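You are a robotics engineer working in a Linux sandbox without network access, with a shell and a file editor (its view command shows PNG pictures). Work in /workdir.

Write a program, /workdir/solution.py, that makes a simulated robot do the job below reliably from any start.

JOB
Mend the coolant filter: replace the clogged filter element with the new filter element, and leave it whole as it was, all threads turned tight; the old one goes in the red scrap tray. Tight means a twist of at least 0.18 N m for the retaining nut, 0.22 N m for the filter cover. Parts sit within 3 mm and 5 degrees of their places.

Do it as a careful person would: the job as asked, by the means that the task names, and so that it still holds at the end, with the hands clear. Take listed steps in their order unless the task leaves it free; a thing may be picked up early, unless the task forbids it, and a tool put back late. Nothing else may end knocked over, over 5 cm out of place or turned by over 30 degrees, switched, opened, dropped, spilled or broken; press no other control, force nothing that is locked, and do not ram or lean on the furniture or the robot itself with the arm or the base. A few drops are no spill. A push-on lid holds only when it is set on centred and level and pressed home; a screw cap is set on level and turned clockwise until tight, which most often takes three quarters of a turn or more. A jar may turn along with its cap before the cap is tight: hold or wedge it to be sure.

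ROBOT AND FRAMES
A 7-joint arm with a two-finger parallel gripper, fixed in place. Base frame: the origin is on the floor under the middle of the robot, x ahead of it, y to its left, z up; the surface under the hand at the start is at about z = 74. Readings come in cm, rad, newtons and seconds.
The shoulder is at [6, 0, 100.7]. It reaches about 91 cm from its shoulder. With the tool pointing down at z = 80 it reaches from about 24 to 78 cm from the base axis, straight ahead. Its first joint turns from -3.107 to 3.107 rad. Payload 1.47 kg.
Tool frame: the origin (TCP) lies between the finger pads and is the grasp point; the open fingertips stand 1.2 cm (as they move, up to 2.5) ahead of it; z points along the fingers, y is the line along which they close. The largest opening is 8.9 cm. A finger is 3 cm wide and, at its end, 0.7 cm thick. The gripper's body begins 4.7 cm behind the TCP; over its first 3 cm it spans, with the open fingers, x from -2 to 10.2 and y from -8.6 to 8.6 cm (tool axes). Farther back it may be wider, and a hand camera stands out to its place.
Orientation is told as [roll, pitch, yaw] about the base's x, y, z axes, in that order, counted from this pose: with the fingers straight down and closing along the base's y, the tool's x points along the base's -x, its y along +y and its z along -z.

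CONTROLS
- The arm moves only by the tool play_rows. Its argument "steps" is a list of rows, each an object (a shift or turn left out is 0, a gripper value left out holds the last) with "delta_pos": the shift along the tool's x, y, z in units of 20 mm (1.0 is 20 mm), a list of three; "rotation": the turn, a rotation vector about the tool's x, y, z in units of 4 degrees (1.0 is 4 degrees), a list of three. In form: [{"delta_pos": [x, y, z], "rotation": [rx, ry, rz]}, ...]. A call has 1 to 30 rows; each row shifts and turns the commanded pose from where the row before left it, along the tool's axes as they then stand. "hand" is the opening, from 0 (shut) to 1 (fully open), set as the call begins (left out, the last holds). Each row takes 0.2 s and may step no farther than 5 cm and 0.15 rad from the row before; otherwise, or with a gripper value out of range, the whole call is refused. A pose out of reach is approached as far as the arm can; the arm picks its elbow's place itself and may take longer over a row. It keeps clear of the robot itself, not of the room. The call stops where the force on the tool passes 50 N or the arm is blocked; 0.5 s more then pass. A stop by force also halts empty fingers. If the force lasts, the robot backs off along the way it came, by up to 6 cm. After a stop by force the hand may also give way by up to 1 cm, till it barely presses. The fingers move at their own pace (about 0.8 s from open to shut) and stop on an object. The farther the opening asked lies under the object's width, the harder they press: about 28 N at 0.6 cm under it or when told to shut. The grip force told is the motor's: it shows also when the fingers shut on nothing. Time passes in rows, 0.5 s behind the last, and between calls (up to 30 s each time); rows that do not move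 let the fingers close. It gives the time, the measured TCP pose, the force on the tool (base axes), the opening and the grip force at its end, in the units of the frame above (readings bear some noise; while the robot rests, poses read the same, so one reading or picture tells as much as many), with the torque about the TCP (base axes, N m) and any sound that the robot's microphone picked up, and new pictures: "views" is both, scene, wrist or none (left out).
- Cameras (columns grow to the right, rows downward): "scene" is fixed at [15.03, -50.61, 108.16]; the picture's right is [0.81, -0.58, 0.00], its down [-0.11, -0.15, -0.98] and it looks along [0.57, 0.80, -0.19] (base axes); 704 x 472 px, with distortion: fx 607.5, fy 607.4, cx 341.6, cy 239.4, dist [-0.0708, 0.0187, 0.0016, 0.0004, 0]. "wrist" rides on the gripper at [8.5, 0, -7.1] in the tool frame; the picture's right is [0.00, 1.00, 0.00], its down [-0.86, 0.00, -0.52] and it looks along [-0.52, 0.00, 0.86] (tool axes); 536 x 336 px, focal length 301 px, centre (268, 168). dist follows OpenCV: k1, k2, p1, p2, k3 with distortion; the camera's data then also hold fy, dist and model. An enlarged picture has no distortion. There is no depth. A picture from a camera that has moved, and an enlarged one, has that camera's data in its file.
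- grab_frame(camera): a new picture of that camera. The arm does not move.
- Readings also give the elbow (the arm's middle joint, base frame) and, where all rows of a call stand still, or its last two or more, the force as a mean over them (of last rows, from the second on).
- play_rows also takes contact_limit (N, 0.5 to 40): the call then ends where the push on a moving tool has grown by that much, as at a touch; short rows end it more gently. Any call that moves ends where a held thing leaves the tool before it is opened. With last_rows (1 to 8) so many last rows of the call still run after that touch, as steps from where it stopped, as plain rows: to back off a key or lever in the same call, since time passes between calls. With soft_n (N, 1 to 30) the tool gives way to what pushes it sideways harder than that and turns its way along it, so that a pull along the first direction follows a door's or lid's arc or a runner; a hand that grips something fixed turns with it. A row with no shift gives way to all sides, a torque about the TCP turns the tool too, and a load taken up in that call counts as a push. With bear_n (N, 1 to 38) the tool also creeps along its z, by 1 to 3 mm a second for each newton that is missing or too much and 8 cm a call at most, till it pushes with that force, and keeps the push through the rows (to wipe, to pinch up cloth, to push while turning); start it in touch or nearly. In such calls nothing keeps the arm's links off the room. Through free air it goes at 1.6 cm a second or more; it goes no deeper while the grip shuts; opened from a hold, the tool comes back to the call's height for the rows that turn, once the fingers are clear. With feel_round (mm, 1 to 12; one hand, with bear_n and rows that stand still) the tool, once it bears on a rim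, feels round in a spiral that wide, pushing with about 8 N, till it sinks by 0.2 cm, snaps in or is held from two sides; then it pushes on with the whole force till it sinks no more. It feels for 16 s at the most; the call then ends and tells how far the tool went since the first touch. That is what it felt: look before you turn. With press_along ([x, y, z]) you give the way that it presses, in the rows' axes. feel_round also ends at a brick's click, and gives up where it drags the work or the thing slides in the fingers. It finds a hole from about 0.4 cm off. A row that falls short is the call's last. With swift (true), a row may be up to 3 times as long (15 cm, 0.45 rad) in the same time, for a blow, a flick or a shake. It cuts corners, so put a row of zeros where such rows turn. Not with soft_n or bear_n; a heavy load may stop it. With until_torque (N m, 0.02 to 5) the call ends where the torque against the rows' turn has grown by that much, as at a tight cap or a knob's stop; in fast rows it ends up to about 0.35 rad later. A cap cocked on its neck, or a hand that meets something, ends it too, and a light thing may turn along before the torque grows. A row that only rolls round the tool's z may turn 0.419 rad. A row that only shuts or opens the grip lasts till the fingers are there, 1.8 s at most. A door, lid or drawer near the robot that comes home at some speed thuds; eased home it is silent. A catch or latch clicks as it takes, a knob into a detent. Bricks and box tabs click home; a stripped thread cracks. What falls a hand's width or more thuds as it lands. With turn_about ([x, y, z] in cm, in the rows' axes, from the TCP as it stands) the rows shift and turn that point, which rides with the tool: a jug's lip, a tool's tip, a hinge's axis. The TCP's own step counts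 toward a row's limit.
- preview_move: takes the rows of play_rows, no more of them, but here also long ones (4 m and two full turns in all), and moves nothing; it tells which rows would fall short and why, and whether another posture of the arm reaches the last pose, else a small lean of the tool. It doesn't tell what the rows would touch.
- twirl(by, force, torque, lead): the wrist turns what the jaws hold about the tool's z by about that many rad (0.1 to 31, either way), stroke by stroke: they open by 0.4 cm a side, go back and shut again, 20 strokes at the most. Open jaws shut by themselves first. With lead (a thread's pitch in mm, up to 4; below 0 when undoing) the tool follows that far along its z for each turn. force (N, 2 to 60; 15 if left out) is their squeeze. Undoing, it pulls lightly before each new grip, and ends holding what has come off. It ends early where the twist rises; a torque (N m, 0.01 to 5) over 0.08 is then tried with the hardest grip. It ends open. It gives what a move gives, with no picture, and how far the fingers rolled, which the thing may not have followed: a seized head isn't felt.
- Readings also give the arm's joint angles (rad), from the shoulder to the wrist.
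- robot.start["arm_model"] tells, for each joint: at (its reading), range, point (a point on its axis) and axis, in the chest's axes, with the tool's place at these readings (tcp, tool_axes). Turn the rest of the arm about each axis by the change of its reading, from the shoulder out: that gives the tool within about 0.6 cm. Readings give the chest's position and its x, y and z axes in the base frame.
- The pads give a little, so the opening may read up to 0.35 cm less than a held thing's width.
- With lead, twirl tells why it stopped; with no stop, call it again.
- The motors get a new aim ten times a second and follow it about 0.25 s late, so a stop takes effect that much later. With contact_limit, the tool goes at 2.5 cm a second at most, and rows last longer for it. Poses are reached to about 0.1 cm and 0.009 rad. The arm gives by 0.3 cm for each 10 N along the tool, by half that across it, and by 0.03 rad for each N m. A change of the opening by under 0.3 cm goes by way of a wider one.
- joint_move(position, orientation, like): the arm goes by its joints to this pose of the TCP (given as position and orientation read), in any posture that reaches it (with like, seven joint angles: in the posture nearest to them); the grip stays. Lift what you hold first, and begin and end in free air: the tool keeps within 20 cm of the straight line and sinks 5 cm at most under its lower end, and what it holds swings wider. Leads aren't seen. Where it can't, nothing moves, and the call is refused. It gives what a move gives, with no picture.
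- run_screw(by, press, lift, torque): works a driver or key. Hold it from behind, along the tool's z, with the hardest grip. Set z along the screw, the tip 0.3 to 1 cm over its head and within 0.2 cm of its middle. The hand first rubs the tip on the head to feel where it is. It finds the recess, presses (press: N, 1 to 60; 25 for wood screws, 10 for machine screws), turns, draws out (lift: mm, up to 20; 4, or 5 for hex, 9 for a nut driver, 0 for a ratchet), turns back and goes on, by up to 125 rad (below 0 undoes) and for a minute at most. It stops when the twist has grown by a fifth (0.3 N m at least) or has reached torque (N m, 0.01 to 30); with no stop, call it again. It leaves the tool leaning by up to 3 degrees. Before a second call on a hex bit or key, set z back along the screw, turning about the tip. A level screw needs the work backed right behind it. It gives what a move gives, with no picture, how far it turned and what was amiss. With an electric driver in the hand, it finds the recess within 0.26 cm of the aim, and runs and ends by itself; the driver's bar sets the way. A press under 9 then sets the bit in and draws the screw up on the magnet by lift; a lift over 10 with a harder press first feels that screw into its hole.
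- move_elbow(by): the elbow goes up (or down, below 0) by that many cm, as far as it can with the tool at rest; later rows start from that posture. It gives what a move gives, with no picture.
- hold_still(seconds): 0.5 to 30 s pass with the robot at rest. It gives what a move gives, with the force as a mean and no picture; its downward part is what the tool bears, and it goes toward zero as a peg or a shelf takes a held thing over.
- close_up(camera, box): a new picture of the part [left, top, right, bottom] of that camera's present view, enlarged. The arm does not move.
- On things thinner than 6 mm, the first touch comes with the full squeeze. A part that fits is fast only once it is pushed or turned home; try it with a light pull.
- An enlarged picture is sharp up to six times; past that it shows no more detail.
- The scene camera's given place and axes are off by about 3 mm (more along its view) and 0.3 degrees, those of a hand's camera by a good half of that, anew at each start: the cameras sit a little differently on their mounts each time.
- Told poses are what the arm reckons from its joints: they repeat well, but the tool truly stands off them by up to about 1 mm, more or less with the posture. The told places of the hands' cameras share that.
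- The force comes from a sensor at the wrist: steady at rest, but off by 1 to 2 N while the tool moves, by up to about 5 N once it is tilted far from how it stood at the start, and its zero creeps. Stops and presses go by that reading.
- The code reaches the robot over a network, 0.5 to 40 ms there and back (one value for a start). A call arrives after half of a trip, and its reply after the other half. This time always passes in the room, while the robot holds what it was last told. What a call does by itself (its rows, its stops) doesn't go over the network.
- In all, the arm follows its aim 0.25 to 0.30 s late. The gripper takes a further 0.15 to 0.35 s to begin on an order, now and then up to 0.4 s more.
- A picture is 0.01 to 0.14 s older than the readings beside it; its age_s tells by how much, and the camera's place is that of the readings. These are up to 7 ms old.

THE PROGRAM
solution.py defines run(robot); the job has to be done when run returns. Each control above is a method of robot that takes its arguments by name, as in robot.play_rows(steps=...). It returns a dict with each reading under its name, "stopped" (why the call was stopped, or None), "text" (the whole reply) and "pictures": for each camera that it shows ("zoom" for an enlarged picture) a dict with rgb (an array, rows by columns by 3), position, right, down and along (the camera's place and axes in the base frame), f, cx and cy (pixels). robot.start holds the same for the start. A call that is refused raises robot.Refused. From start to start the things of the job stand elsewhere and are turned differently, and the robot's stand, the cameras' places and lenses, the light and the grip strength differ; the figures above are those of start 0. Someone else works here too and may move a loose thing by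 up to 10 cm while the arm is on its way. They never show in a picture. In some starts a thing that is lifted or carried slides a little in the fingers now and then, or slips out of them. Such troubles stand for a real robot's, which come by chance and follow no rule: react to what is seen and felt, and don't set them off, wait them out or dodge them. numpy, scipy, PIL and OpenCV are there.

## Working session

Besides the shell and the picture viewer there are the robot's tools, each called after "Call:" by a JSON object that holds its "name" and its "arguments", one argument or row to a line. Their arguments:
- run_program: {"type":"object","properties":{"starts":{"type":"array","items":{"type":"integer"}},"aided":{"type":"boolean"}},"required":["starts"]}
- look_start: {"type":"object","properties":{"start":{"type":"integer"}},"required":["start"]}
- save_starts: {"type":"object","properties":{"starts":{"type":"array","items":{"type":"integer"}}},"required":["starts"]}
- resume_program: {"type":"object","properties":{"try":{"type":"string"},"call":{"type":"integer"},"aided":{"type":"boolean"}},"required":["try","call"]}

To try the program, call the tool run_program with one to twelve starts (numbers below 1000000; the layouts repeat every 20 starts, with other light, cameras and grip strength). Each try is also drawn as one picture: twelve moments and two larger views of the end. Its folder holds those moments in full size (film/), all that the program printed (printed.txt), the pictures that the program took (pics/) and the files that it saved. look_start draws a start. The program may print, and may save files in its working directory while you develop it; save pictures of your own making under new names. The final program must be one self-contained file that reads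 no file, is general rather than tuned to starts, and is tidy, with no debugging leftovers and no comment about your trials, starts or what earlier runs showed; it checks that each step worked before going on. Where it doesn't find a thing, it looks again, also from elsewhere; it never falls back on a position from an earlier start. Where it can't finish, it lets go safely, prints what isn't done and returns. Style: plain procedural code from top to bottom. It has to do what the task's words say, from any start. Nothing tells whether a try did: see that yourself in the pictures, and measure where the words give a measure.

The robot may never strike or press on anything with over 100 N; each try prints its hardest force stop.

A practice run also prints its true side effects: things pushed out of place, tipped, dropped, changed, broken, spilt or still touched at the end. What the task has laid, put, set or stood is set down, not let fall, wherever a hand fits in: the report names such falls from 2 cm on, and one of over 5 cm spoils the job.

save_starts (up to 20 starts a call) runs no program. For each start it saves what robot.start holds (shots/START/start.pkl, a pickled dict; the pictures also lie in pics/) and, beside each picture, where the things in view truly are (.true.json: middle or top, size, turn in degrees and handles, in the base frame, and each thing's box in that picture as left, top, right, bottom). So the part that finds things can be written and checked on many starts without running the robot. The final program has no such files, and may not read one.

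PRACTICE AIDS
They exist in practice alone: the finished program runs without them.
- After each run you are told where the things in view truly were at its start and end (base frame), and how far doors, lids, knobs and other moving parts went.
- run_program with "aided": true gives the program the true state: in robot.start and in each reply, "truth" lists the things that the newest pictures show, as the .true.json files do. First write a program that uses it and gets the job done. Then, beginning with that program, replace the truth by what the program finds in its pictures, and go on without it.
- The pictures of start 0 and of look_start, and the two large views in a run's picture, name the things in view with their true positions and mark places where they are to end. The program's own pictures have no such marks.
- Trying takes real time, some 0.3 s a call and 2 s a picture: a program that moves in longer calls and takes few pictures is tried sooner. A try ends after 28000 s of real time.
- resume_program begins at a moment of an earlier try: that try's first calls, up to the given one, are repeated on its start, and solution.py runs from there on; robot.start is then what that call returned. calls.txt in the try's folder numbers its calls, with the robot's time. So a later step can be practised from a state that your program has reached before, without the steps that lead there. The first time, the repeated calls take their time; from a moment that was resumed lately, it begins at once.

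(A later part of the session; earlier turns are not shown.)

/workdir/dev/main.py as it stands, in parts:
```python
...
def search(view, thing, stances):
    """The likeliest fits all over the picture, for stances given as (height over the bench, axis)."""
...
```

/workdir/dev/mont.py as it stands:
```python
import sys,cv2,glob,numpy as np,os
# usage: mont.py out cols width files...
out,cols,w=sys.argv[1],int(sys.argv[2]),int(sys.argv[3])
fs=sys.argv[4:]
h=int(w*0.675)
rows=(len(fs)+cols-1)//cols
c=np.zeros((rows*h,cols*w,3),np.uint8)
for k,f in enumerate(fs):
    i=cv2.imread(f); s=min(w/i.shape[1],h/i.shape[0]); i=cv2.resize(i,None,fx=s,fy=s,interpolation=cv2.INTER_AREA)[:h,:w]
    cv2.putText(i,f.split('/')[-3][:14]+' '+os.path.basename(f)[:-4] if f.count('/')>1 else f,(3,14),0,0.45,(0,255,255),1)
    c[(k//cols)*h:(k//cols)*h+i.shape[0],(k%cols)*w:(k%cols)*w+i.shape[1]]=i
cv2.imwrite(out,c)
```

Call:
{"name": "run_program", "arguments": {
  "starts": [21,22,23,24,26,27,28,29]
}}

```text
start 21: the program ran to its end; ended at 1267 s after 1047 calls; force stops 0; side effects: none; picture: runs/026_start21/film.png
truly, at the start (base frame, cm): filter element middle [45.5, -13.7, 77.6], turned -73.0 degrees; retaining nut middle [57.0, 5.0, 86.1], turned -90.0 degrees; filter cover middle [57.0, 5.0, 83.5], turned -90.0 degrees; clogged filter element middle [57.0, 5.0, 81.6], turned -90.0 degrees; red scrap tray top [58.0, 33.0, 74.4], turned -90.0 degrees
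truly, at the end (base frame, cm): filter element middle [56.9, 5.0, 81.6], turned 21.0 degrees; retaining nut middle [57.0, 5.0, 86.1], turned 4.0 degrees; filter cover middle [46.3, 5.2, 77.0], turned -85.0 degrees; clogged filter element middle [58.2, 32.9, 78.0], turned -68.0 degrees; red scrap tray top [58.0, 33.0, 74.4], turned -90.0 degrees; scrap tray middle [58.0, 33.0, 75.7], turned -90.0 degrees; leaflet middle [83.4, 1.3, 87.3], turned -103.0 degrees
9 -0.11  0.  ])
[1103] reach failed filter cover dz 3.57 was ([46.25  5.21 76.86],[-0.99 -0.11  0.  ]) now ([46.23  5.21 76.86],[-0.99 -0.11  0.  ])
[1104] MISHAP the filter cover cannot be gripped
[1116] reach failed filter cover dz 3.69 was ([46.23  5.21 76.86],[-0.99 -0.11  0.  ]) now ([46.25  5.22 76.86],[-0.99 -0.11  0.  ])
[1126] reach failed filter cover dz 3.59 was ([46.25  5.22 76.86],[-0.99 -0.11  0.  ]) now ([46.22  5.19 76.86],[-0.99 -0.1   0.  ])
[1135] reach failed filter cover dz 3.58 was ([46.22  5.19 76.86],[-0.99 -0.1   0.  ]) now ([46.24  5.2  76.86],[-0.99 -0.11  0.  ])
[1144] reach failed filter cover dz 3.59 was ([46.24  5.2  76.86],[-0.99 -0.11  0.  ]) now ([46.25  5.22 76.86],[-0.99 -0.11  0.  ])
[1154] reach failed filter cover dz 3.56 was ([46.25  5.22 76.86],[-0.99 -0.11  0.  ]) now ([46.22  5.23 76.86],[-0.99 -0.11  0.  ])
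[1164] reach failed filter cover dz 3.64 was ([46.22  5.23 76.86],[-0.99 -0.11  0.  ]) now ([46.22  5.22 76.86],[-0.99 -0.11  0.  ])
[1173] reach failed filter cover dz 3.57 was ([46.22  5.22 76.86],[-0.99 -0.11  0.  ]) now ([46.24  5.21 76.86],[-0.99 -0.1   0.  ])
[1182] reach failed filter cover dz 3.57 was ([46.24  5.21 76.86],[-0.99 -0.1   0.  ]) now ([46.25  5.17 76.86],[-0.99 -0.11  0.  ])
[1183] MISHAP the filter cover cannot be gripped
[1195] reach failed filter cover dz 3.62 was ([46.25  5.17 76.86],[-0.99 -0.11  0.  ]) now ([46.25  5.2  76.86],[-0.99 -0.11  0.  ])
[1204] reach failed filter cover dz 3.55 was ([46.25  5.2  76.86],[-0.99 -0.11  0.  ]) now ([46.27  5.1  76.86],[-1.   -0.07  0.  ])
[1213] reach failed filter cover dz 3.68 was ([46.27  5.1  76.86],[-1.   -0.07  0.  ]) now ([46.24  5.21 76.86],[-0.99 -0.1   0.  ])
[1223] reach failed filter cover dz 3.55 was ([46.24  5.21 76.86],[-0.99 -0.1   0.  ]) now ([46.23  5.21 76.86],[-0.99 -0.11  0.  ])
[1232] reach failed filter cover dz 3.59 was ([46.23  5.21 76.86],[-0.99 -0.11  0.  ]) now ([46.24  5.21 76.86],[-0.99 -0.1   0.  ])
[1242] reach failed filter cover dz 3.6 was ([46.24  5.21 76.86],[-0.99 -0.1   0.  ]) now ([46.25  5.19 76.86],[-0.99 -0.1   0.  ])
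[1251] reach failed filter cover dz 3.6 was ([46.25  5.19 76.86],[-0.99 -0.1   0.  ]) now ([46.25  5.2  76.86],[-0.99 -0.11  0.  ])
[1261] reach failed filter cover dz 3.62 was ([46.25  5.2  76.86],[-0.99 -0.11  0.  ]) now ([46.25  5.2  76.86],[-0.99 -0.11  0.  ])
[1262] MISHAP the filter cover cannot be gripped
Stopped: the filter cover cannot be gripped. Not done: screw the cover tight.

start 22: the program ran to its end; ended at 1309 s after 884 calls; force stops 0; side effects: filter cover on the floor; picture: runs/026_start22/film.png
truly, at the start (base frame, cm): filter element middle [66.2, 11.7, 77.6], turned 175.0 degrees; retaining nut middle [57.0, 10.0, 86.1], turned -90.0 degrees; filter cover middle [57.0, 10.0, 83.5], turned -90.0 degrees; clogged filter element middle [57.0, 10.0, 81.6], turned -90.0 degrees; red scrap tray top [58.0, 38.0, 74.4], turned -90.0 degrees; scrap tray middle [58.0, 38.0, 75.7], turned -90.0 degrees
truly, at the end (base frame, cm): filter element middle [57.0, 10.0, 81.6], turned 28.0 degrees; retaining nut middle [57.0, 10.0, 86.1], turned 11.0 degrees; clogged filter element middle [58.2, 37.8, 78.0], turned -66.0 degrees; red scrap tray top [58.0, 38.1, 74.4], turned -90.0 degrees; scrap tray middle [58.0, 38.1, 75.7], turned -90.0 degrees
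[270] DROP ('g', 'new element') [66.3 11.8 83.4]
[273] MISHAP the new element slipped out of the fingers
[538] DROP ('g', 'filter cover') [42.06  9.03 91.98]
[540] MISHAP the filter cover slipped out of the fingers
[624] MISHAP the filter cover is nowhere to be seen
[705] MISHAP the filter cover is nowhere to be seen
[788] MISHAP the filter cover is nowhere to be seen
[872] MISHAP the filter cover is nowhere to be seen
[956] MISHAP the filter cover is nowhere to be seen
[1040] MISHAP the filter cover is nowhere to be seen
[1123] MISHAP the filter cover is nowhere to be seen
[1214] reach failed filter cover dz 9.93 was ([ 73.9  -11.53  76.9 ],[-0.99 -0.16  0.  ]) now -
[1304] MISHAP the filter cover is nowhere to be seen
Stopped: the filter cover is nowhere to be seen. Not done: screw the cover tight.

start 23: the program crashed; ended at 126 s after 80 calls; force stops 0; side effects: none; picture: runs/026_start23/film.png
truly, at the start (base frame, cm): filter element middle [54.3, -8.6, 77.6], turned 134.0 degrees; retaining nut middle [62.0, 0.0, 86.1], turned -90.0 degrees; filter cover middle [62.0, 0.0, 83.5], turned -90.0 degrees; clogged filter element middle [62.0, 0.0, 81.6], turned -90.0 degrees; red scrap tray top [63.0, 28.0, 74.4], turned -90.0 degrees; scrap tray middle [63.0, 28.0, 75.7], turned -90.0 degrees
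truly, at the end (base frame, cm): filter element middle [54.3, -8.6, 77.6], turned 134.0 degrees; retaining nut middle [62.0, 0.0, 86.1], turned -90.0 degrees; filter cover middle [49.0, 5.2, 77.0], turned -27.0 degrees; clogged filter element middle [62.0, 0.0, 81.6], turned -90.0 degrees; red scrap tray top [63.0, 28.0, 74.4], turned -90.0 degrees; scrap tray middle [63.0, 28.0, 75.7], turned -90.0 degrees; leaflet middle [89.7, 3.7, 87.3], turned -100.0 degrees
[103] DROP ('g', 'filter cover') [ 51.98   2.11 100.44]
[106] MISHAP the filter cover slipped out of the fingers
Traceback (most recent call last):
  File "solution.py", line 1081, in run
    persist(*steps[0][1:])
    ~~~~~~~^^^^^^^^^^^^^^^
  File "solution.py", line 1158, in persist
    return _persist(step, *parts)
  File "solution.py", line 1052, in persist
    return step(*parts)
  File "solution.py", line 1109, in g
    r = f(*a, **k)
  File "solution.py", line 924, in park
    take_upright(part)
    ~~~~~~~~~~~~^^^^^^
  File "solution.py", line 912, in take_upright
    pick(part)
    ~~~~^^^^^^
  File "solution.py", line 815, in pick
    width = reach_for(part, attempt)
  File "solution.py", line 1131, in reach_for
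    before = places[part["name"]]; r = _reach(part, attempt)
                                       ~~~~~~^^^^^^^^^^^^^^^
  File "solution.py", line 1109, in g
    r = f(*a, **k)
  File "solution.py", line 737, in reach_for
    if not spot(look(), part):
           ~~~~^^^^^^^^^^^^^^
  File "solution.py", line 1109, in g
    r = f(*a, **k)
  File "solution.py", line 599, in spot
    found = best_of(search(view, thing, stances(thing)))
                    ~~~~~~^^^^^^^^^^^^^^^^^^^^^^^^^^^^^
  File "solution.py", line 265, in search
    scores = match(view, centres[:, None] + points, steps, sides, 3)
  File "solution.py", line 217, in match
    edges = sample(view["edges"][blur], pixels)
  File "solution.py", line 155, in sample
    return cv2.remap(image, pixels.astype(np.float32), None, cv2.INTER_LINEAR)
           ~~~~~~~~~^^^^^^^^^^^^^^^^^^^^^^^^^^^^^^^^^^^^^^^^^^^^^^^^^^^^^^^^^^
cv2.error: OpenCV(4.12.0) /io/opencv/modules/imgproc/src/imgwarp.cpp:1703: error: (-215:Assertion failed) !_map1.empty() in function 'remap'

start 24: the program ran to its end; ended at 990 s after 713 calls; force stops 0; side effects: filter old on the floor; filter old was dropped, not set down; picture: runs/026_start24/film.png
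truly, at the start (base frame, cm): filter element middle [44.1, -5.6, 77.6], turned -171.0 degrees; retaining nut middle [57.0, 0.0, 86.1], turned -90.0 degrees; filter cover middle [57.0, 0.0, 83.5], turned -90.0 degrees; clogged filter element middle [57.0, 0.0, 81.6], turned -90.0 degrees; red scrap tray top [58.0, 28.0, 74.4], turned -90.0 degrees; scrap tray middle [58.0, 28.0, 75.7], turned -90.0 degrees
truly, at the end (base frame, cm): filter element middle [44.1, -5.6, 77.6], turned -171.0 degrees; retaining nut middle [52.0, -18.9, 74.9], turned 4.0 degrees; filter cover middle [42.0, 9.1, 79.5], turned 91.0 degrees; red scrap tray top [58.1, 28.9, 74.4], turned -93.0 degrees
[103] DROP ('g', 'filter cover') [41.92  9.09 94.53]
[106] MISHAP the filter cover slipped out of the fingers
[325] DROP ('g', 'clogged element') [57.58 16.81 95.96]
[328] MISHAP the clogged element slipped out of the fingers
[412] MISHAP the clogged element is nowhere to be seen
[493] MISHAP the clogged element is nowhere to be seen
[577] MISHAP the clogged element is nowhere to be seen
[659] MISHAP the clogged element is nowhere to be seen
[740] MISHAP the clogged element is nowhere to be seen
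[822] MISHAP the clogged element is nowhere to be seen
[903] MISHAP the clogged element is nowhere to be seen
[986] MISHAP the clogged element is nowhere to be seen
Stopped: the clogged element is nowhere to be seen. Not done: put the clogged element in the scrap tray; fit the new element; screw the nut tight; screw the cover tight.

start 26: the program ran to its end; ended at 954 s after 697 calls; force stops 0; side effects: filter old on the floor; picture: runs/026_start26/film.png
truly, at the start (base frame, cm): filter element middle [50.3, -17.0, 77.6], turned -80.0 degrees; retaining nut middle [62.0, 0.0, 86.1], turned -90.0 degrees; filter cover middle [62.0, 0.0, 83.5], turned -90.0 degrees; clogged filter element middle [62.0, 0.0, 81.6], turned -90.0 degrees; red scrap tray top [63.0, 28.0, 74.4], turned -90.0 degrees; scrap tray middle [63.0, 28.0, 75.7], turned -90.0 degrees
truly, at the end (base frame, cm): filter element middle [50.3, -17.0, 77.6], turned -80.0 degrees; retaining nut middle [45.0, 15.1, 74.9], turned 32.0 degrees; filter cover middle [47.1, -1.0, 79.5], turned -42.0 degrees; leaflet middle [81.5, -8.9, 87.3], turned -77.0 degrees
[104] DROP ('g', 'filter cover') [46.99 -1.01 94.57]
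[108] MISHAP the filter cover slipped out of the fingers
[238] DROP ('g', 'retaining nut') [55.62  5.62 94.1 ]
[240] MISHAP the retaining nut slipped out of the fingers
[301] MISHAP the clogged element slipped out of the fingers
[385] MISHAP the clogged element is nowhere to be seen
[466] MISHAP the clogged element is nowhere to be seen
[547] MISHAP the clogged element is nowhere to be seen
[627] MISHAP the clogged element is nowhere to be seen
[707] MISHAP the clogged element is nowhere to be seen
[788] MISHAP the clogged element is nowhere to be seen
[868] MISHAP the clogged element is nowhere to be seen
[949] MISHAP the clogged element is nowhere to be seen
Stopped: the clogged element is nowhere to be seen. Not done: put the clogged element in the scrap tray; fit the new element; screw the nut tight; screw the cover tight.

start 27: the program ran to its end; ended at 534 s after 356 calls; force stops 0; side effects: filter new is still touched; filter old was dropped, not set down; filter nut was dropped, not set down; filter cover was dropped, not set down; picture: runs/026_start27/film.png
truly, at the start (base frame, cm): filter element middle [49.8, -27.7, 77.6], turned 45.0 degrees; retaining nut middle [57.0, 0.0, 86.1], turned -90.0 degrees; filter cover middle [57.0, 0.0, 83.5], turned -90.0 degrees; clogged filter element middle [57.0, 0.0, 81.6], turned -90.0 degrees; red scrap tray top [58.0, 28.0, 74.4], turned -90.0 degrees
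truly, at the end (base frame, cm): filter element middle [48.2, -17.1, 77.6], turned 59.0 degrees; retaining nut middle [62.0, -18.9, 74.9], turned 4.0 degrees; filter cover middle [41.9, -1.0, 79.5], turned -83.0 degrees; clogged filter element middle [58.3, 28.3, 76.3], turned -146.0 degrees; leaflet middle [84.2, -0.9, 87.3], turned -78.0 degrees
[98] DROP ('g', 'filter cover') [ 51.98  -0.36 100.67]
[101] MISHAP the filter cover slipped out of the fingers
[116] reach failed filter cover dz 5.56 was ([53.31 21.75 76.87],[ 0.79 -0.62  0.  ]) now -
[306] DROP ('g', 'retaining nut') [ 61.98 -19.03  91.88]
[309] MISHAP the retaining nut slipped out of the fingers
[366] DROP ('g', 'clogged element') [57.49  8.25 95.97]
[369] MISHAP the clogged element slipped out of the fingers
[392] reach failed clogged element dz 4.71 was ([47.19  6.87 75.97],[-0.88  0.48  0.  ]) now ([47.3   6.79 75.97],[-0.88  0.47  0.  ])
[405] reach failed clogged element dz 4.63 was ([47.3   6.79 75.97],[-0.88  0.47  0.  ]) now ([47.44  6.68 75.97],[-0.89  0.46  0.  ])
[455] DROP ('g', 'new element') [ 49.71 -27.63  81.37]
[475] MISHAP the new element does not go down the post
[484] MISHAP the new element does not come to rest where it should
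[491] MISHAP the new element does not come to rest where it should
[497] MISHAP the new element does not come to rest where it should
[503] MISHAP the new element does not come to rest where it should
[509] MISHAP the new element does not come to rest where it should
[515] MISHAP the new element does not come to rest where it should
[521] MISHAP the new element does not come to rest where it should
[527] MISHAP the new element does not come to rest where it should
Stopped: the new element does not come to rest where it should. Not done: fit the new element; screw the nut tight; screw the cover tight.
[534] MISHAP the new element does not come to rest where it should
The hand could not be withdrawn: the new element does not come to rest where it should.

start 28: the program ran to its end; ended at 844 s after 503 calls; force stops 0; side effects: none; picture: runs/026_start28/film.png
truly, at the start (base frame, cm): filter element middle [23.5, -48.2, 77.6], turned 158.0 degrees; retaining nut middle [47.4, -40.3, 86.1], turned -135.0 degrees; filter cover middle [47.4, -40.3, 83.5], turned -135.0 degrees; clogged filter element middle [47.4, -40.3, 81.6], turned -135.0 degrees; red scrap tray top [67.9, -21.2, 74.4], turned -135.0 degrees
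truly, at the end (base frame, cm): filter element middle [47.4, -40.3, 81.6], turned -119.0 degrees; retaining nut middle [47.4, -40.3, 86.1], turned -43.0 degrees; filter cover middle [47.4, -40.3, 83.5], turned -72.0 degrees; clogged filter element middle [70.3, -19.9, 76.3], turned -171.0 degrees; red scrap tray top [69.6, -21.7, 74.4], turned -142.0 degrees; leaflet middle [66.9, -54.2, 87.3], turned -126.0 degrees; scrap tray middle [69.6, -21.7, 75.7], turned -142.0 degrees
[248] DROP ('g', 'clogged element') [ 59.38 -28.75  95.99]
[250] MISHAP the clogged element slipped out of the fingers
[265] reach failed clogged element dz 10.23 was ([ 66.75 -27.58  75.6 ],[-0.55  0.79 -0.28]) now ([ 66.05 -27.74  77.95],[-0.44  0.73 -0.53])
[280] reach failed clogged element dz 1.26 was ([ 66.05 -27.74  77.95],[-0.44  0.73 -0.53]) now -
[295] reach failed clogged element dz 10.23 was ([ 66.41 -28.58  75.99],[-0.49  0.87  0.  ]) now ([ 66.22 -27.85  77.84],[-0.55  0.74 -0.4 ])
[330] reach failed clogged element dz 10.23 was ([ 66.23 -28.57  75.99],[-0.46  0.89  0.  ]) now ([ 66.15 -27.66  77.81],[-0.41  0.76 -0.5 ])
[362] reach failed clogged element dz 10.23 was ([ 69.73 -25.95  75.99],[0.87 0.5  0.  ]) now ([ 65.21 -27.83  76.94],[-0.34  0.85 -0.4 ])
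[377] reach failed clogged element dz 2.51 was ([ 65.21 -27.83  76.94],[-0.34  0.85 -0.4 ]) now -
[379] MISHAP the clogged element cannot be gripped
[434] DROP ('g', 'new element') [ 23.4  -48.19  83.39]
[437] MISHAP the new element slipped out of the fingers
[705] reach failed filter cover dz 7.76 was ([ 36.28 -29.27  79.49],[0. 0. 1.]) now ([ 32.78 -35.    79.49],[0. 0. 1.])
[723] DROP ('g', 'filter cover') [ 32.77 -34.9   92.06]
[726] MISHAP the filter cover slipped out of the fingers

start 29: the program ran to its end; ended at 702 s after 407 calls; force stops 0; side effects: none; picture: runs/026_start29/film.png
truly, at the start (base frame, cm): filter element middle [65.7, -13.4, 77.6], turned 47.0 degrees; retaining nut middle [57.0, 0.0, 86.1], turned -90.0 degrees; filter cover middle [57.0, 0.0, 83.5], turned -90.0 degrees; clogged filter element middle [57.0, 0.0, 81.6], turned -90.0 degrees; red scrap tray top [58.0, 28.0, 74.4], turned -90.0 degrees; scrap tray middle [58.0, 28.0, 75.7], turned -90.0 degrees
truly, at the end (base frame, cm): filter element middle [57.0, 0.0, 81.6], turned -24.0 degrees; retaining nut middle [57.0, 0.0, 86.1], turned 13.0 degrees; filter cover middle [57.0, 0.0, 83.5], turned -18.0 degrees; clogged filter element middle [58.4, 28.2, 76.4], turned -30.0 degrees; red scrap tray top [57.9, 28.7, 74.4], turned -89.0 degrees; leaflet middle [83.0, 10.2, 87.3], turned -95.0 degrees; scrap tray middle [57.9, 28.7, 75.7], turned -89.0 degrees
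[240] DROP ('g', 'clogged element') [57.14  2.86 95.99]
[243] MISHAP the clogged element slipped out of the fingers
[294] DROP ('g', 'new element') [ 65.85 -13.37  88.47]
[297] MISHAP the new element slipped out of the fingers
[421] DROP ('g', 'retaining nut') [ 48.03 -16.82  76.99]
[423] MISHAP the retaining nut slipped out of the fingers
```

```bash
cd /workdir && for s in 21 22 23 24 26 27 28 29; do echo "== $s"; python3 - <<E
import re
L=open("runs/026_start$s/log.txt").read().split("\n")
for i,l in enumerate(L):
    if "slipped" in l:
        prev=[x for x in L[max(0,i-5):i+2] if "play" in x or "DROP" in x]
        inj=any("DROP" in x for x in prev)
        print(l[:60], "(injected)" if inj else "(natural)")
        for x in prev:
            if "DROP" not in x: print("     ",re.sub(r" j \[.*?\]|F \S+ \S+ \S+ Tz \S+|\{'hand.*?\}","",x)[:130])
        for x in L[i:i+200]:
            if "fit_near" in x and float(re.search(r"= \(([-\d.]+)",x).group(1))>.3: print("   =>",x.split("=")[1]); break
E
done 2>&1 | cut -c1-140
```

```text
== 21
[212] MISHAP the retaining nut slipped out of the fingers (injected)
      [207]      play J [57.06  5.03 94.95] -> 57.12 4.99 94.94  op 2.67  
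      [209]      play 7  -> 60.08 -13.93 91.9  op 2.64  
      [210]      play 1  -> 60.02 -13.95 88.88  op 2.64  
      [211]      play 3  -> 60.11 -13.96 79.97  op 3.48  
      [212]      play 0  -> 60.06 -13.95 79.92  op 0.0  
   =>  (0.67,[ 60.16 -14.    74.86],[0. 0. 1.])
[285] MISHAP the clogged element slipped out of the fingers (injected)
      [281]      play 1  -> 58.31 32.7 94.05  op 3.84  
      [283]      play 4  -> 58.31 33.19 83.83  op 4.68  
      [285]      play 0  -> 58.28 33.23 84.0  op 0.0  
   =>  (0.54,[59.57 32.21 77.96],[0. 0. 1.])
[342] MISHAP the new element slipped out of the fingers (injected)
      [338]      play 3  -> 45.72 -13.69 83.26  op 3.96  
      [339]      play 2  -> 45.7 -13.69 88.33  op 3.96  
      [341]      play 3  -> 45.67 -13.68 95.96  op 4.77  
      [342]      play 0  -> 45.66 -13.71 95.96  op 0.0  
   =>  (0.49,[ 50.79 -16.29  75.96],[-0.89  0.46  0.  ])
[624] MISHAP the filter cover slipped out of the fingers (injected)
      [618]      play 3  -> 41.98 4.05 86.86  op 5.79  
      [620]      play 5  -> 42.01 4.04 99.62  op 5.79  
      [621]      play 3  -> 49.58 4.55 99.6  op 5.79  
      [622]      play 3  -> 57.13 5.02 99.65  op 6.6  
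      [624]      play 0  -> 57.09 5.02 99.56  op 0.0  
   =>  (0.64,[46.43  5.15 76.86],[-1.   -0.08  0.  ])
== 22
[273] MISHAP the new element slipped out of the fingers (injected)
      [268]      play 0  -> 66.25 11.79 80.4  op 3.96  
      [270]      play 3  -> 66.15 11.78 83.4  op 3.96  
      [271]      play 4  -> 66.24 11.78 93.53  op 4.76  
      [273]      play 0  -> 66.26 11.82 93.51  op 0.0  
   =>  (0.42,[59.21 22.92 76.  ],[0.99 0.15 0.  ])
[540] MISHAP the filter cover slipped out of the fingers (injected)
      [537]      play 3  -> 42.01 8.97 86.92  op 5.84  
      [538]      play 2  -> 42.04 9.02 91.92  op 5.84  
      [539]      play 3  -> 42.06 9.03 99.57  op 6.64  
      [540]      play 0  -> 42.08 9.02 99.55  op 0.0  
== 23
[106] MISHAP the filter cover slipped out of the fingers (injected)
      [100]      play 2  -> 61.9 0.13 101.72  op 5.83  
      [101]      play J [ 61.98   0.11 101.77] -> 62.0 0.08 101.81  op 5.83  
      [103]      play 4  -> 51.98 2.05 100.44  op 5.83  
      [104]      play 2  -> 46.95 3.12 99.73  op 6.64  
      [106]      play 0  -> 46.96 3.12 99.74  op 0.0  
   =>  (0.53,[49.11  5.28 76.8 ],[0.46 0.89 0.  ])
== 24
[106] MISHAP the filter cover slipped out of the fingers (injected)
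      [100]      play J [5.6920e+01 9.0000e-02 1.0106e+02] -> 56.91 0.09 101.05  op 5.8  
      [102]      play 6  -> 41.93 9.11 99.7  op 5.8  
      [103]      play 2  -> 41.95 9.1 94.55  op 5.8  
      [104]      play 3  -> 41.94 9.11 86.69  op 6.6  
      [106]      play 0  -> 41.92 9.1 86.77  op 0.0  
   =>  (0.57,[47.16  8.15 76.86],[0.69 0.72 0.  ])
[328] MISHAP the clogged element slipped out of the fingers (injected)
      [322]      play 21 {'contact_limit': 10} -> 56.93 0.09 94.56  op 3.95  
      [323]      play 1  -> 56.92 0.11 95.92  op 3.95  
      [325]      play 6  -> 57.51 16.8 95.94  op 3.95  
      [326]      play 4  -> 58.08 27.94 95.99  op 4.75  
      [328]      play 0  -> 58.03 28.01 95.93  op 0.0  
== 26
[108] MISHAP the filter cover slipped out of the fingers (injected)
      [102]      play J [ 61.99  -0.   101.76] -> 61.96 0.01 101.82  op 5.83  
      [103]      play 6  -> 47.02 -1.07 99.74  op 5.83  
      [104]      play 2  -> 46.99 -0.96 94.61  op 5.83  
      [105]      play 3  -> 47.14 -1.01 87.04  op 6.72  
      [108]      play 0  -> 47.36 -1.03 87.41  op 0.0 stopped in row 1: the held thing left th 
   =>  (0.65,[46.65 -4.03 79.43],[0. 0. 1.])
[240] MISHAP the retaining nut slipped out of the fingers (injected)
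      [234]      play 2  -> 61.99 0.03 95.42  op 2.59  
      [236]      play J [ 6.199e+01 -1.000e-02  9.541e+01] -> 62.0 0.01 95.46  op 2.59  
      [238]      play 3  -> 55.52 5.62 94.02  op 2.59  
      [239]      play 4  -> 47.05 13.13 92.34  op 3.36  
      [240]      play 0  -> 47.14 13.08 92.36  op 0.0  
   =>  (0.61,[51.25  6.38 74.83],[0. 0. 1.])
[301] MISHAP the clogged element slipped out of the fingers (natural)
      [291]      play 1  -> 62.02 -0.05 84.31  op 5.4  
      [293]      play 0  -> 62.01 -0.04 84.31  op 3.89  
      [298]      play 21 {'contact_limit': 10} -> 62.02 0.03 94.54  op 3.89  
      [298]      play 1  -> 61.95 0.02 95.92  op 3.89  
      [301]      play 10  -> 62.83 26.23 95.96  op 0.0 stopped in row 10: the held thing left t 
== 27
[101] MISHAP the filter cover slipped out of the fingers (injected)
      [96]      play 2  -> 56.99 0.01 101.09  op 5.84  
      [97]      play J [ 5.6980e+01 -3.0000e-02  1.0111e+02] -> 57.02 -0.03 101.12  op 5.84  
      [98]      play 2  -> 51.99 -0.33 100.7  op 5.84  
      [99]      play 4  -> 41.91 -1.02 99.78  op 6.59  
      [101]      play 0  -> 41.97 -1.02 99.79  op 0.0  
   =>  (0.34,[52.99 21.44 77.27],[ 0.76 -0.64  0.  ])
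[309] MISHAP the retaining nut slipped out of the fingers (injected)
      [303]      play 2  -> 56.99 -0.01 94.69  op 2.67  
      [304]      play J [ 5.698e+01 -2.000e-02  9.468e+01] -> 57.01 0.01 94.73  op 2.67  
      [306]      play 7  -> 62.03 -19.04 91.92  op 2.67  
      [308]      play 4  -> 61.96 -19.02 79.85  op 3.51  
      [309]      play 0  -> 61.96 -19.02 79.85  op 0.0  
   =>  (0.67,[ 61.97 -18.79  74.87],[0. 0. 1.])
[369] MISHAP the clogged element slipped out of the fingers (injected)
      [364]      play 21 {'contact_limit': 10} -> 56.98 0.02 94.63  op 3.96  
      [365]      play 1  -> 56.99 -0.02 95.97  op 3.96  
      [366]      play 3  -> 57.48 8.29 95.96  op 3.96  
      [368]      play 4  -> 58.18 19.29 95.99  op 4.76  
      [369]      play 0  -> 58.15 19.32 95.96  op 0.0  
   =>  (0.35,[47.19  6.87 75.97],[-0.88  0.48  0.  ])
== 28
[250] MISHAP the clogged element slipped out of the fingers (injected)
      [245]      play 21 {'contact_limit': 10} -> 47.32 -40.28 94.61  op 3.92  
      [246]      play 1  -> 47.29 -40.22 95.98  op 3.92  
      [248]      play 6  -> 59.37 -28.81 95.96  op 3.92  
      [249]      play 4  -> 67.45 -21.07 96.02  op 4.72  
      [250]      play 0  -> 67.39 -21.09 95.99  op 0.0  
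   =>  (0.37,[ 66.75 -27.58  75.6 ],[-0.55  0.79 -0.28])
[437] MISHAP the new element slipped out of the fingers (injected)
      [432]      play 0  -> 23.27 -48.04 80.26  op 3.96  
      [434]      play 3  -> 23.26 -48.02 83.24  op 3.96  
      [435]      play 4  -> 23.19 -48.01 93.4  op 4.76  
      [437]      play 0  -> 23.18 -48.03 93.47  op 0.0  
   =>  (0.53,[ 24.39 -52.98  75.99],[-0.22  0.98  0.  ])
[726] MISHAP the filter cover slipped out of the fingers (injected)
      [722]      play 3  -> 32.8 -34.88 86.96  op 5.8  
      [723]      play 2  -> 32.79 -34.8 92.02  op 5.8  
      [724]      play 3  -> 32.82 -34.86 99.83  op 6.56  
      [726]      play 0  -> 32.83 -34.86 99.81  op 0.0  
   =>  (0.74,[ 32.84 -34.76  79.49],[0. 0. 1.])
== 29
[243] MISHAP the clogged element slipped out of the fingers (injected)
      [239]      play 21 {'contact_limit': 10} -> 57.05 0.1 94.59  op 3.95  
      [240]      play 1  -> 57.02 0.11 95.98  op 3.95  
      [240]      play 1  -> 57.13 2.74 95.98  op 3.95  
      [242]      play 4  -> 57.53 13.87 96.03  op 4.75  
      [243]      play 0  -> 57.52 13.89 96.02  op 0.0  
   =>  (0.45,[70.38 25.2  75.99],[0.08 1.   0.  ])
[297] MISHAP the new element slipped out of the fingers (injected)
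      [293]      play 3  -> 65.89 -13.29 83.33  op 3.99  
      [294]      play 2  -> 65.91 -13.34 88.36  op 3.99  
      [295]      play 3  -> 65.93 -13.41 96.07  op 4.75  
      [297]      play 0  -> 65.94 -13.42 96.09  op 0.0  
   =>  (0.4,[65.82 -8.88 75.99],[-0.01  1.    0.  ])
[423] MISHAP the retaining nut slipped out of the fingers (injected)
      [421]      play 0  -> 48.05 -16.79 77.03  op 2.7  
      [422]      play 3  -> 48.07 -16.85 80.02  op 3.53  
      [423]      play 0  -> 48.0 -16.76 80.02  op 0.0  
   =>  (0.68,[ 48.11 -16.58  74.89],[0. 0. 1.])
```

View /workdir/runs/026_start26/film.png

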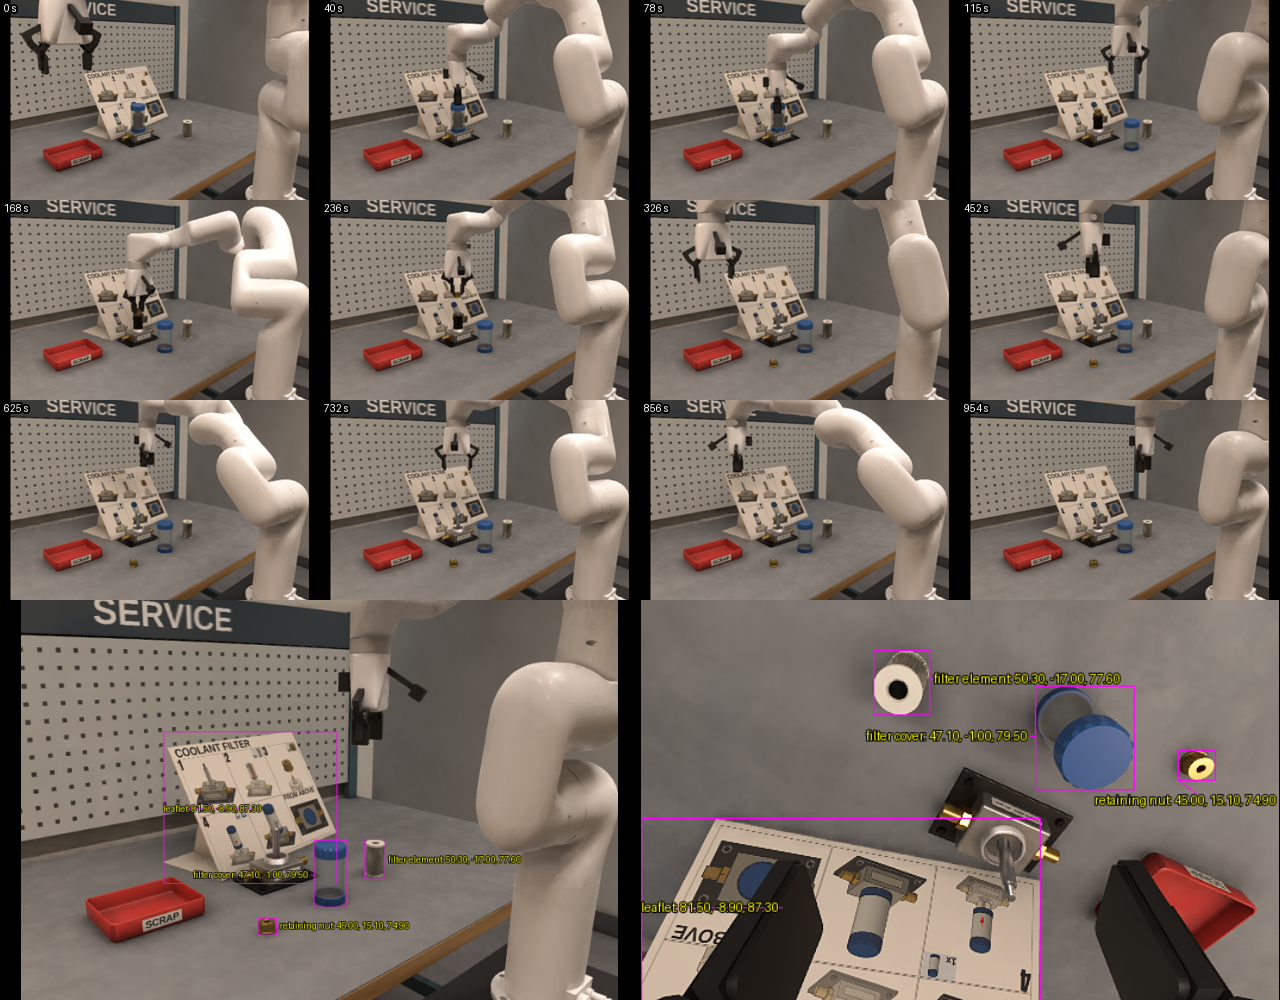

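```bash
cd /workdir && f() { sed -E 's/ j \[.*\]//; s/ Tz -?[0-9.]+//; s/\{.hand.: [0-9.]+\}/H/; s/: the force on the tool//' | cut -c1-150; }; grep -n "contact_limit': 3}\|> put\|DROP\|quarter\|MISHAP" runs/026_start27/log.txt | head -36 | f; sed -n '/DROP (.g., .new/,+24p' runs/026_start27/log.txt | f
```

```text
60:[94] > put [41.98 -1.03 73.97]
64:[98] DROP ('g', 'filter cover') [ 51.98  -0.36 100.67]
66:[101] MISHAP the filter cover slipped out of the fingers
118:[138] > quarter_turn filter cover
120:[138] > put [43.98  0.97 73.97] 1.97
123:[146]      play 21 {'contact_limit': 3} -> 44.06 0.87 77.76 F -0.4 -0.2 0.4 op 5.56 stopped in row 16 
134:[162]      play 17 {'contact_limit': 3} -> 45.87 -3.41 77.35 F -1.1 -1.4 -0.5 op 7.99  
140:[175]      play 21 {'contact_limit': 3} -> 43.79 1.38 84.25 F 1.4 0.8 2.7 op 5.75 stopped in row 18 
163:[197] > put [41.98 -1.03 73.97]
168:[205]      play 21 {'contact_limit': 3} -> 42.07 -1.07 83.92 F 0.2 -0.1 0.1 op 5.84 stopped in row 18 
236:[302] > put [ 61.98 -19.03  73.97]
240:[306] DROP ('g', 'retaining nut') [ 61.98 -19.03  91.88]
242:[309] MISHAP the retaining nut slipped out of the fingers
273:[333] > put [ 61.98 -19.03  73.97]
276:[339]      play 21 {'contact_limit': 3} -> 61.98 -18.99 76.96 F 0.0 0.2 0.2 op 2.67 stopped in row 18 
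295:[366] DROP ('g', 'clogged element') [57.49  8.25 95.97]
297:[369] MISHAP the clogged element slipped out of the fingers
366:[426] > put [58.24 28.23 77.47]
370:[435]      play 21 {'contact_limit': 3} -> 58.19 28.23 77.59 F 0.3 0.4 -0.1 op 7.2 stopped in row 18 
395:[455] DROP ('g', 'new element') [ 49.71 -27.63  81.37]
409:[475] MISHAP the new element does not go down the post
415:[479] > put [ 47.98 -17.03  73.97]
419:[484]      play 20 {'contact_limit': 3} -> 48.18 -17.06 82.96 F 0.5 0.2 0.3 op 3.84 stopped in row 4  
420:[484] MISHAP the new element does not come to rest where it should
426:[487] > put [ 47.98 -17.03  73.97]
429:[491]      play 20 {'contact_limit': 3} -> 48.18 -17.12 82.98 F 0.0 -0.2 0.2 op 3.84 stopped in row 5  
430:[491] MISHAP the new element does not come to rest where it should
436:[493] > put [ 47.98 -17.03  73.97]
439:[497]      play 20 {'contact_limit': 3} -> 48.13 -17.08 82.97 F 0.1 0.1 0.4 op 3.84 stopped in row 4  
440:[497] MISHAP the new element does not come to rest where it should
446:[500] > put [ 47.98 -17.03  73.97]
449:[503]      play 20 {'contact_limit': 3} -> 48.18 -17.1 82.99 F 0.0 0.0 -0.2 op 3.84 stopped in row 4  
450:[503] MISHAP the new element does not come to rest where it should
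456:[506] > put [ 47.98 -17.03  73.97]
459:[509]      play 20 {'contact_limit': 3} -> 48.13 -17.07 82.99 F 0.3 0.1 0.0 op 3.84 stopped in row 4  
460:[509] MISHAP the new element does not come to rest where it should
[455] DROP ('g', 'new element') [ 49.71 -27.63  81.37]
[456]      play 2 H -> 49.89 -27.72 83.26 F 0.1 0.0 -0.2 op 4.68  
[458]      play 0 H -> 49.88 -27.72 83.25 F 0.1 0.0 -0.4 op 3.88  
[459]      play 3  -> 49.91 -27.72 83.27 F 0.1 0.5 -0.2 op 3.84  
[461]      play 5  -> 49.96 -27.75 97.04 F 0.4 0.4 -0.7 op 3.84  
[462]      play J [ 49.71 -27.63  97.18] -> 49.76 -27.65 97.24 F 0.3 0.2 -0.7 op 3.84  
[465]      play 10  -> 57.0 0.03 96.07 F 0.0 0.1 -0.3 op 3.84  
[466]      play 1  -> 57.0 0.0 95.06 F 0.2 0.2 -0.8 op 3.84  
[466]   inhand new element 0.23 [-0.1   0.    2.62] [-0.  0. -1.]
[466]   inhand new element 0.5 [0.05 0.   5.29] [-0.  0. -1.]
[466]   inhand new element 0.23 [-0.19 -0.    2.67] [-0.07 -0.   -1.  ]
[466]   inhand new element 0.51 [0.03 0.   5.25] [ 0.02 -0.   -1.  ]
[472]      play 29 {'contact_limit': 10, 'soft_n': 1} -> 56.98 0.01 89.36 F 0.1 0.2 -0.4 op 3.84  
[475]      play 19 {'contact_limit': 5, 'soft_n': 1} -> 56.99 -0.0 86.98 F 0.0 0.3 0.0 op 3.84 stopped in row 10 
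[475] MISHAP the new element does not go down the post
[475] > get_clear
[478]      play 12  -> 57.0 -0.01 99.0 F 0.1 0.2 -1.0 op 3.84  
[479]      play 1  -> 56.99 -0.01 98.96 F -0.1 0.3 -0.7 op 3.84  
[479] > park new element
[479]   free_spot = [ 47.98 -17.03  73.97]
[479] > put [ 47.98 -17.03  73.97]
[481]      play 7  -> 47.98 -17.06 95.37 F -0.1 0.2 -0.3 op 3.84  
[482]      play 4  -> 47.98 -17.01 83.27 F 0.0 0.2 -0.6 op 3.84  
[483]      play 1  -> 48.17 -17.03 83.34 F 0.0 -0.2 -1.0 op 3.84  
[484]      play 20 {'contact_limit': 3} -> 48.18 -17.06 82.96 F 0.5 0.2 0.3 op 3.84 stopped in row 4  
```

```bash
cd /workdir && ls runs/026_start27/pics/*wrist.png | tail -12 | tr '\n' ' '; python3 dev/mont.py dev/m.png 3 530 $(ls runs/026_start27/pics/*wrist.png | tail -2) $(ls runs/026_start27/film/* | tail -1) $(ls runs/026_start21/film/* | tail -2| head -1) $(ls runs/026_start21/pics/*wrist.png | tail -1) $(ls runs/026_start28/pics/*wrist.png | sed -n 16p)
```

```text
runs/026_start27/pics/290_wrist.png runs/026_start27/pics/297_wrist.png runs/026_start27/pics/301_wrist.png runs/026_start27/pics/310_wrist.png runs/026_start27/pics/313_wrist.png runs/026_start27/pics/316_wrist.png runs/026_start27/pics/322_wrist.png runs/026_start27/pics/329_wrist.png runs/026_start27/pics/334_wrist.png runs/026_start27/pics/338_wrist.png runs/026_start27/pics/341_wrist.png runs/026_start27/pics/351_wrist.png 
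```

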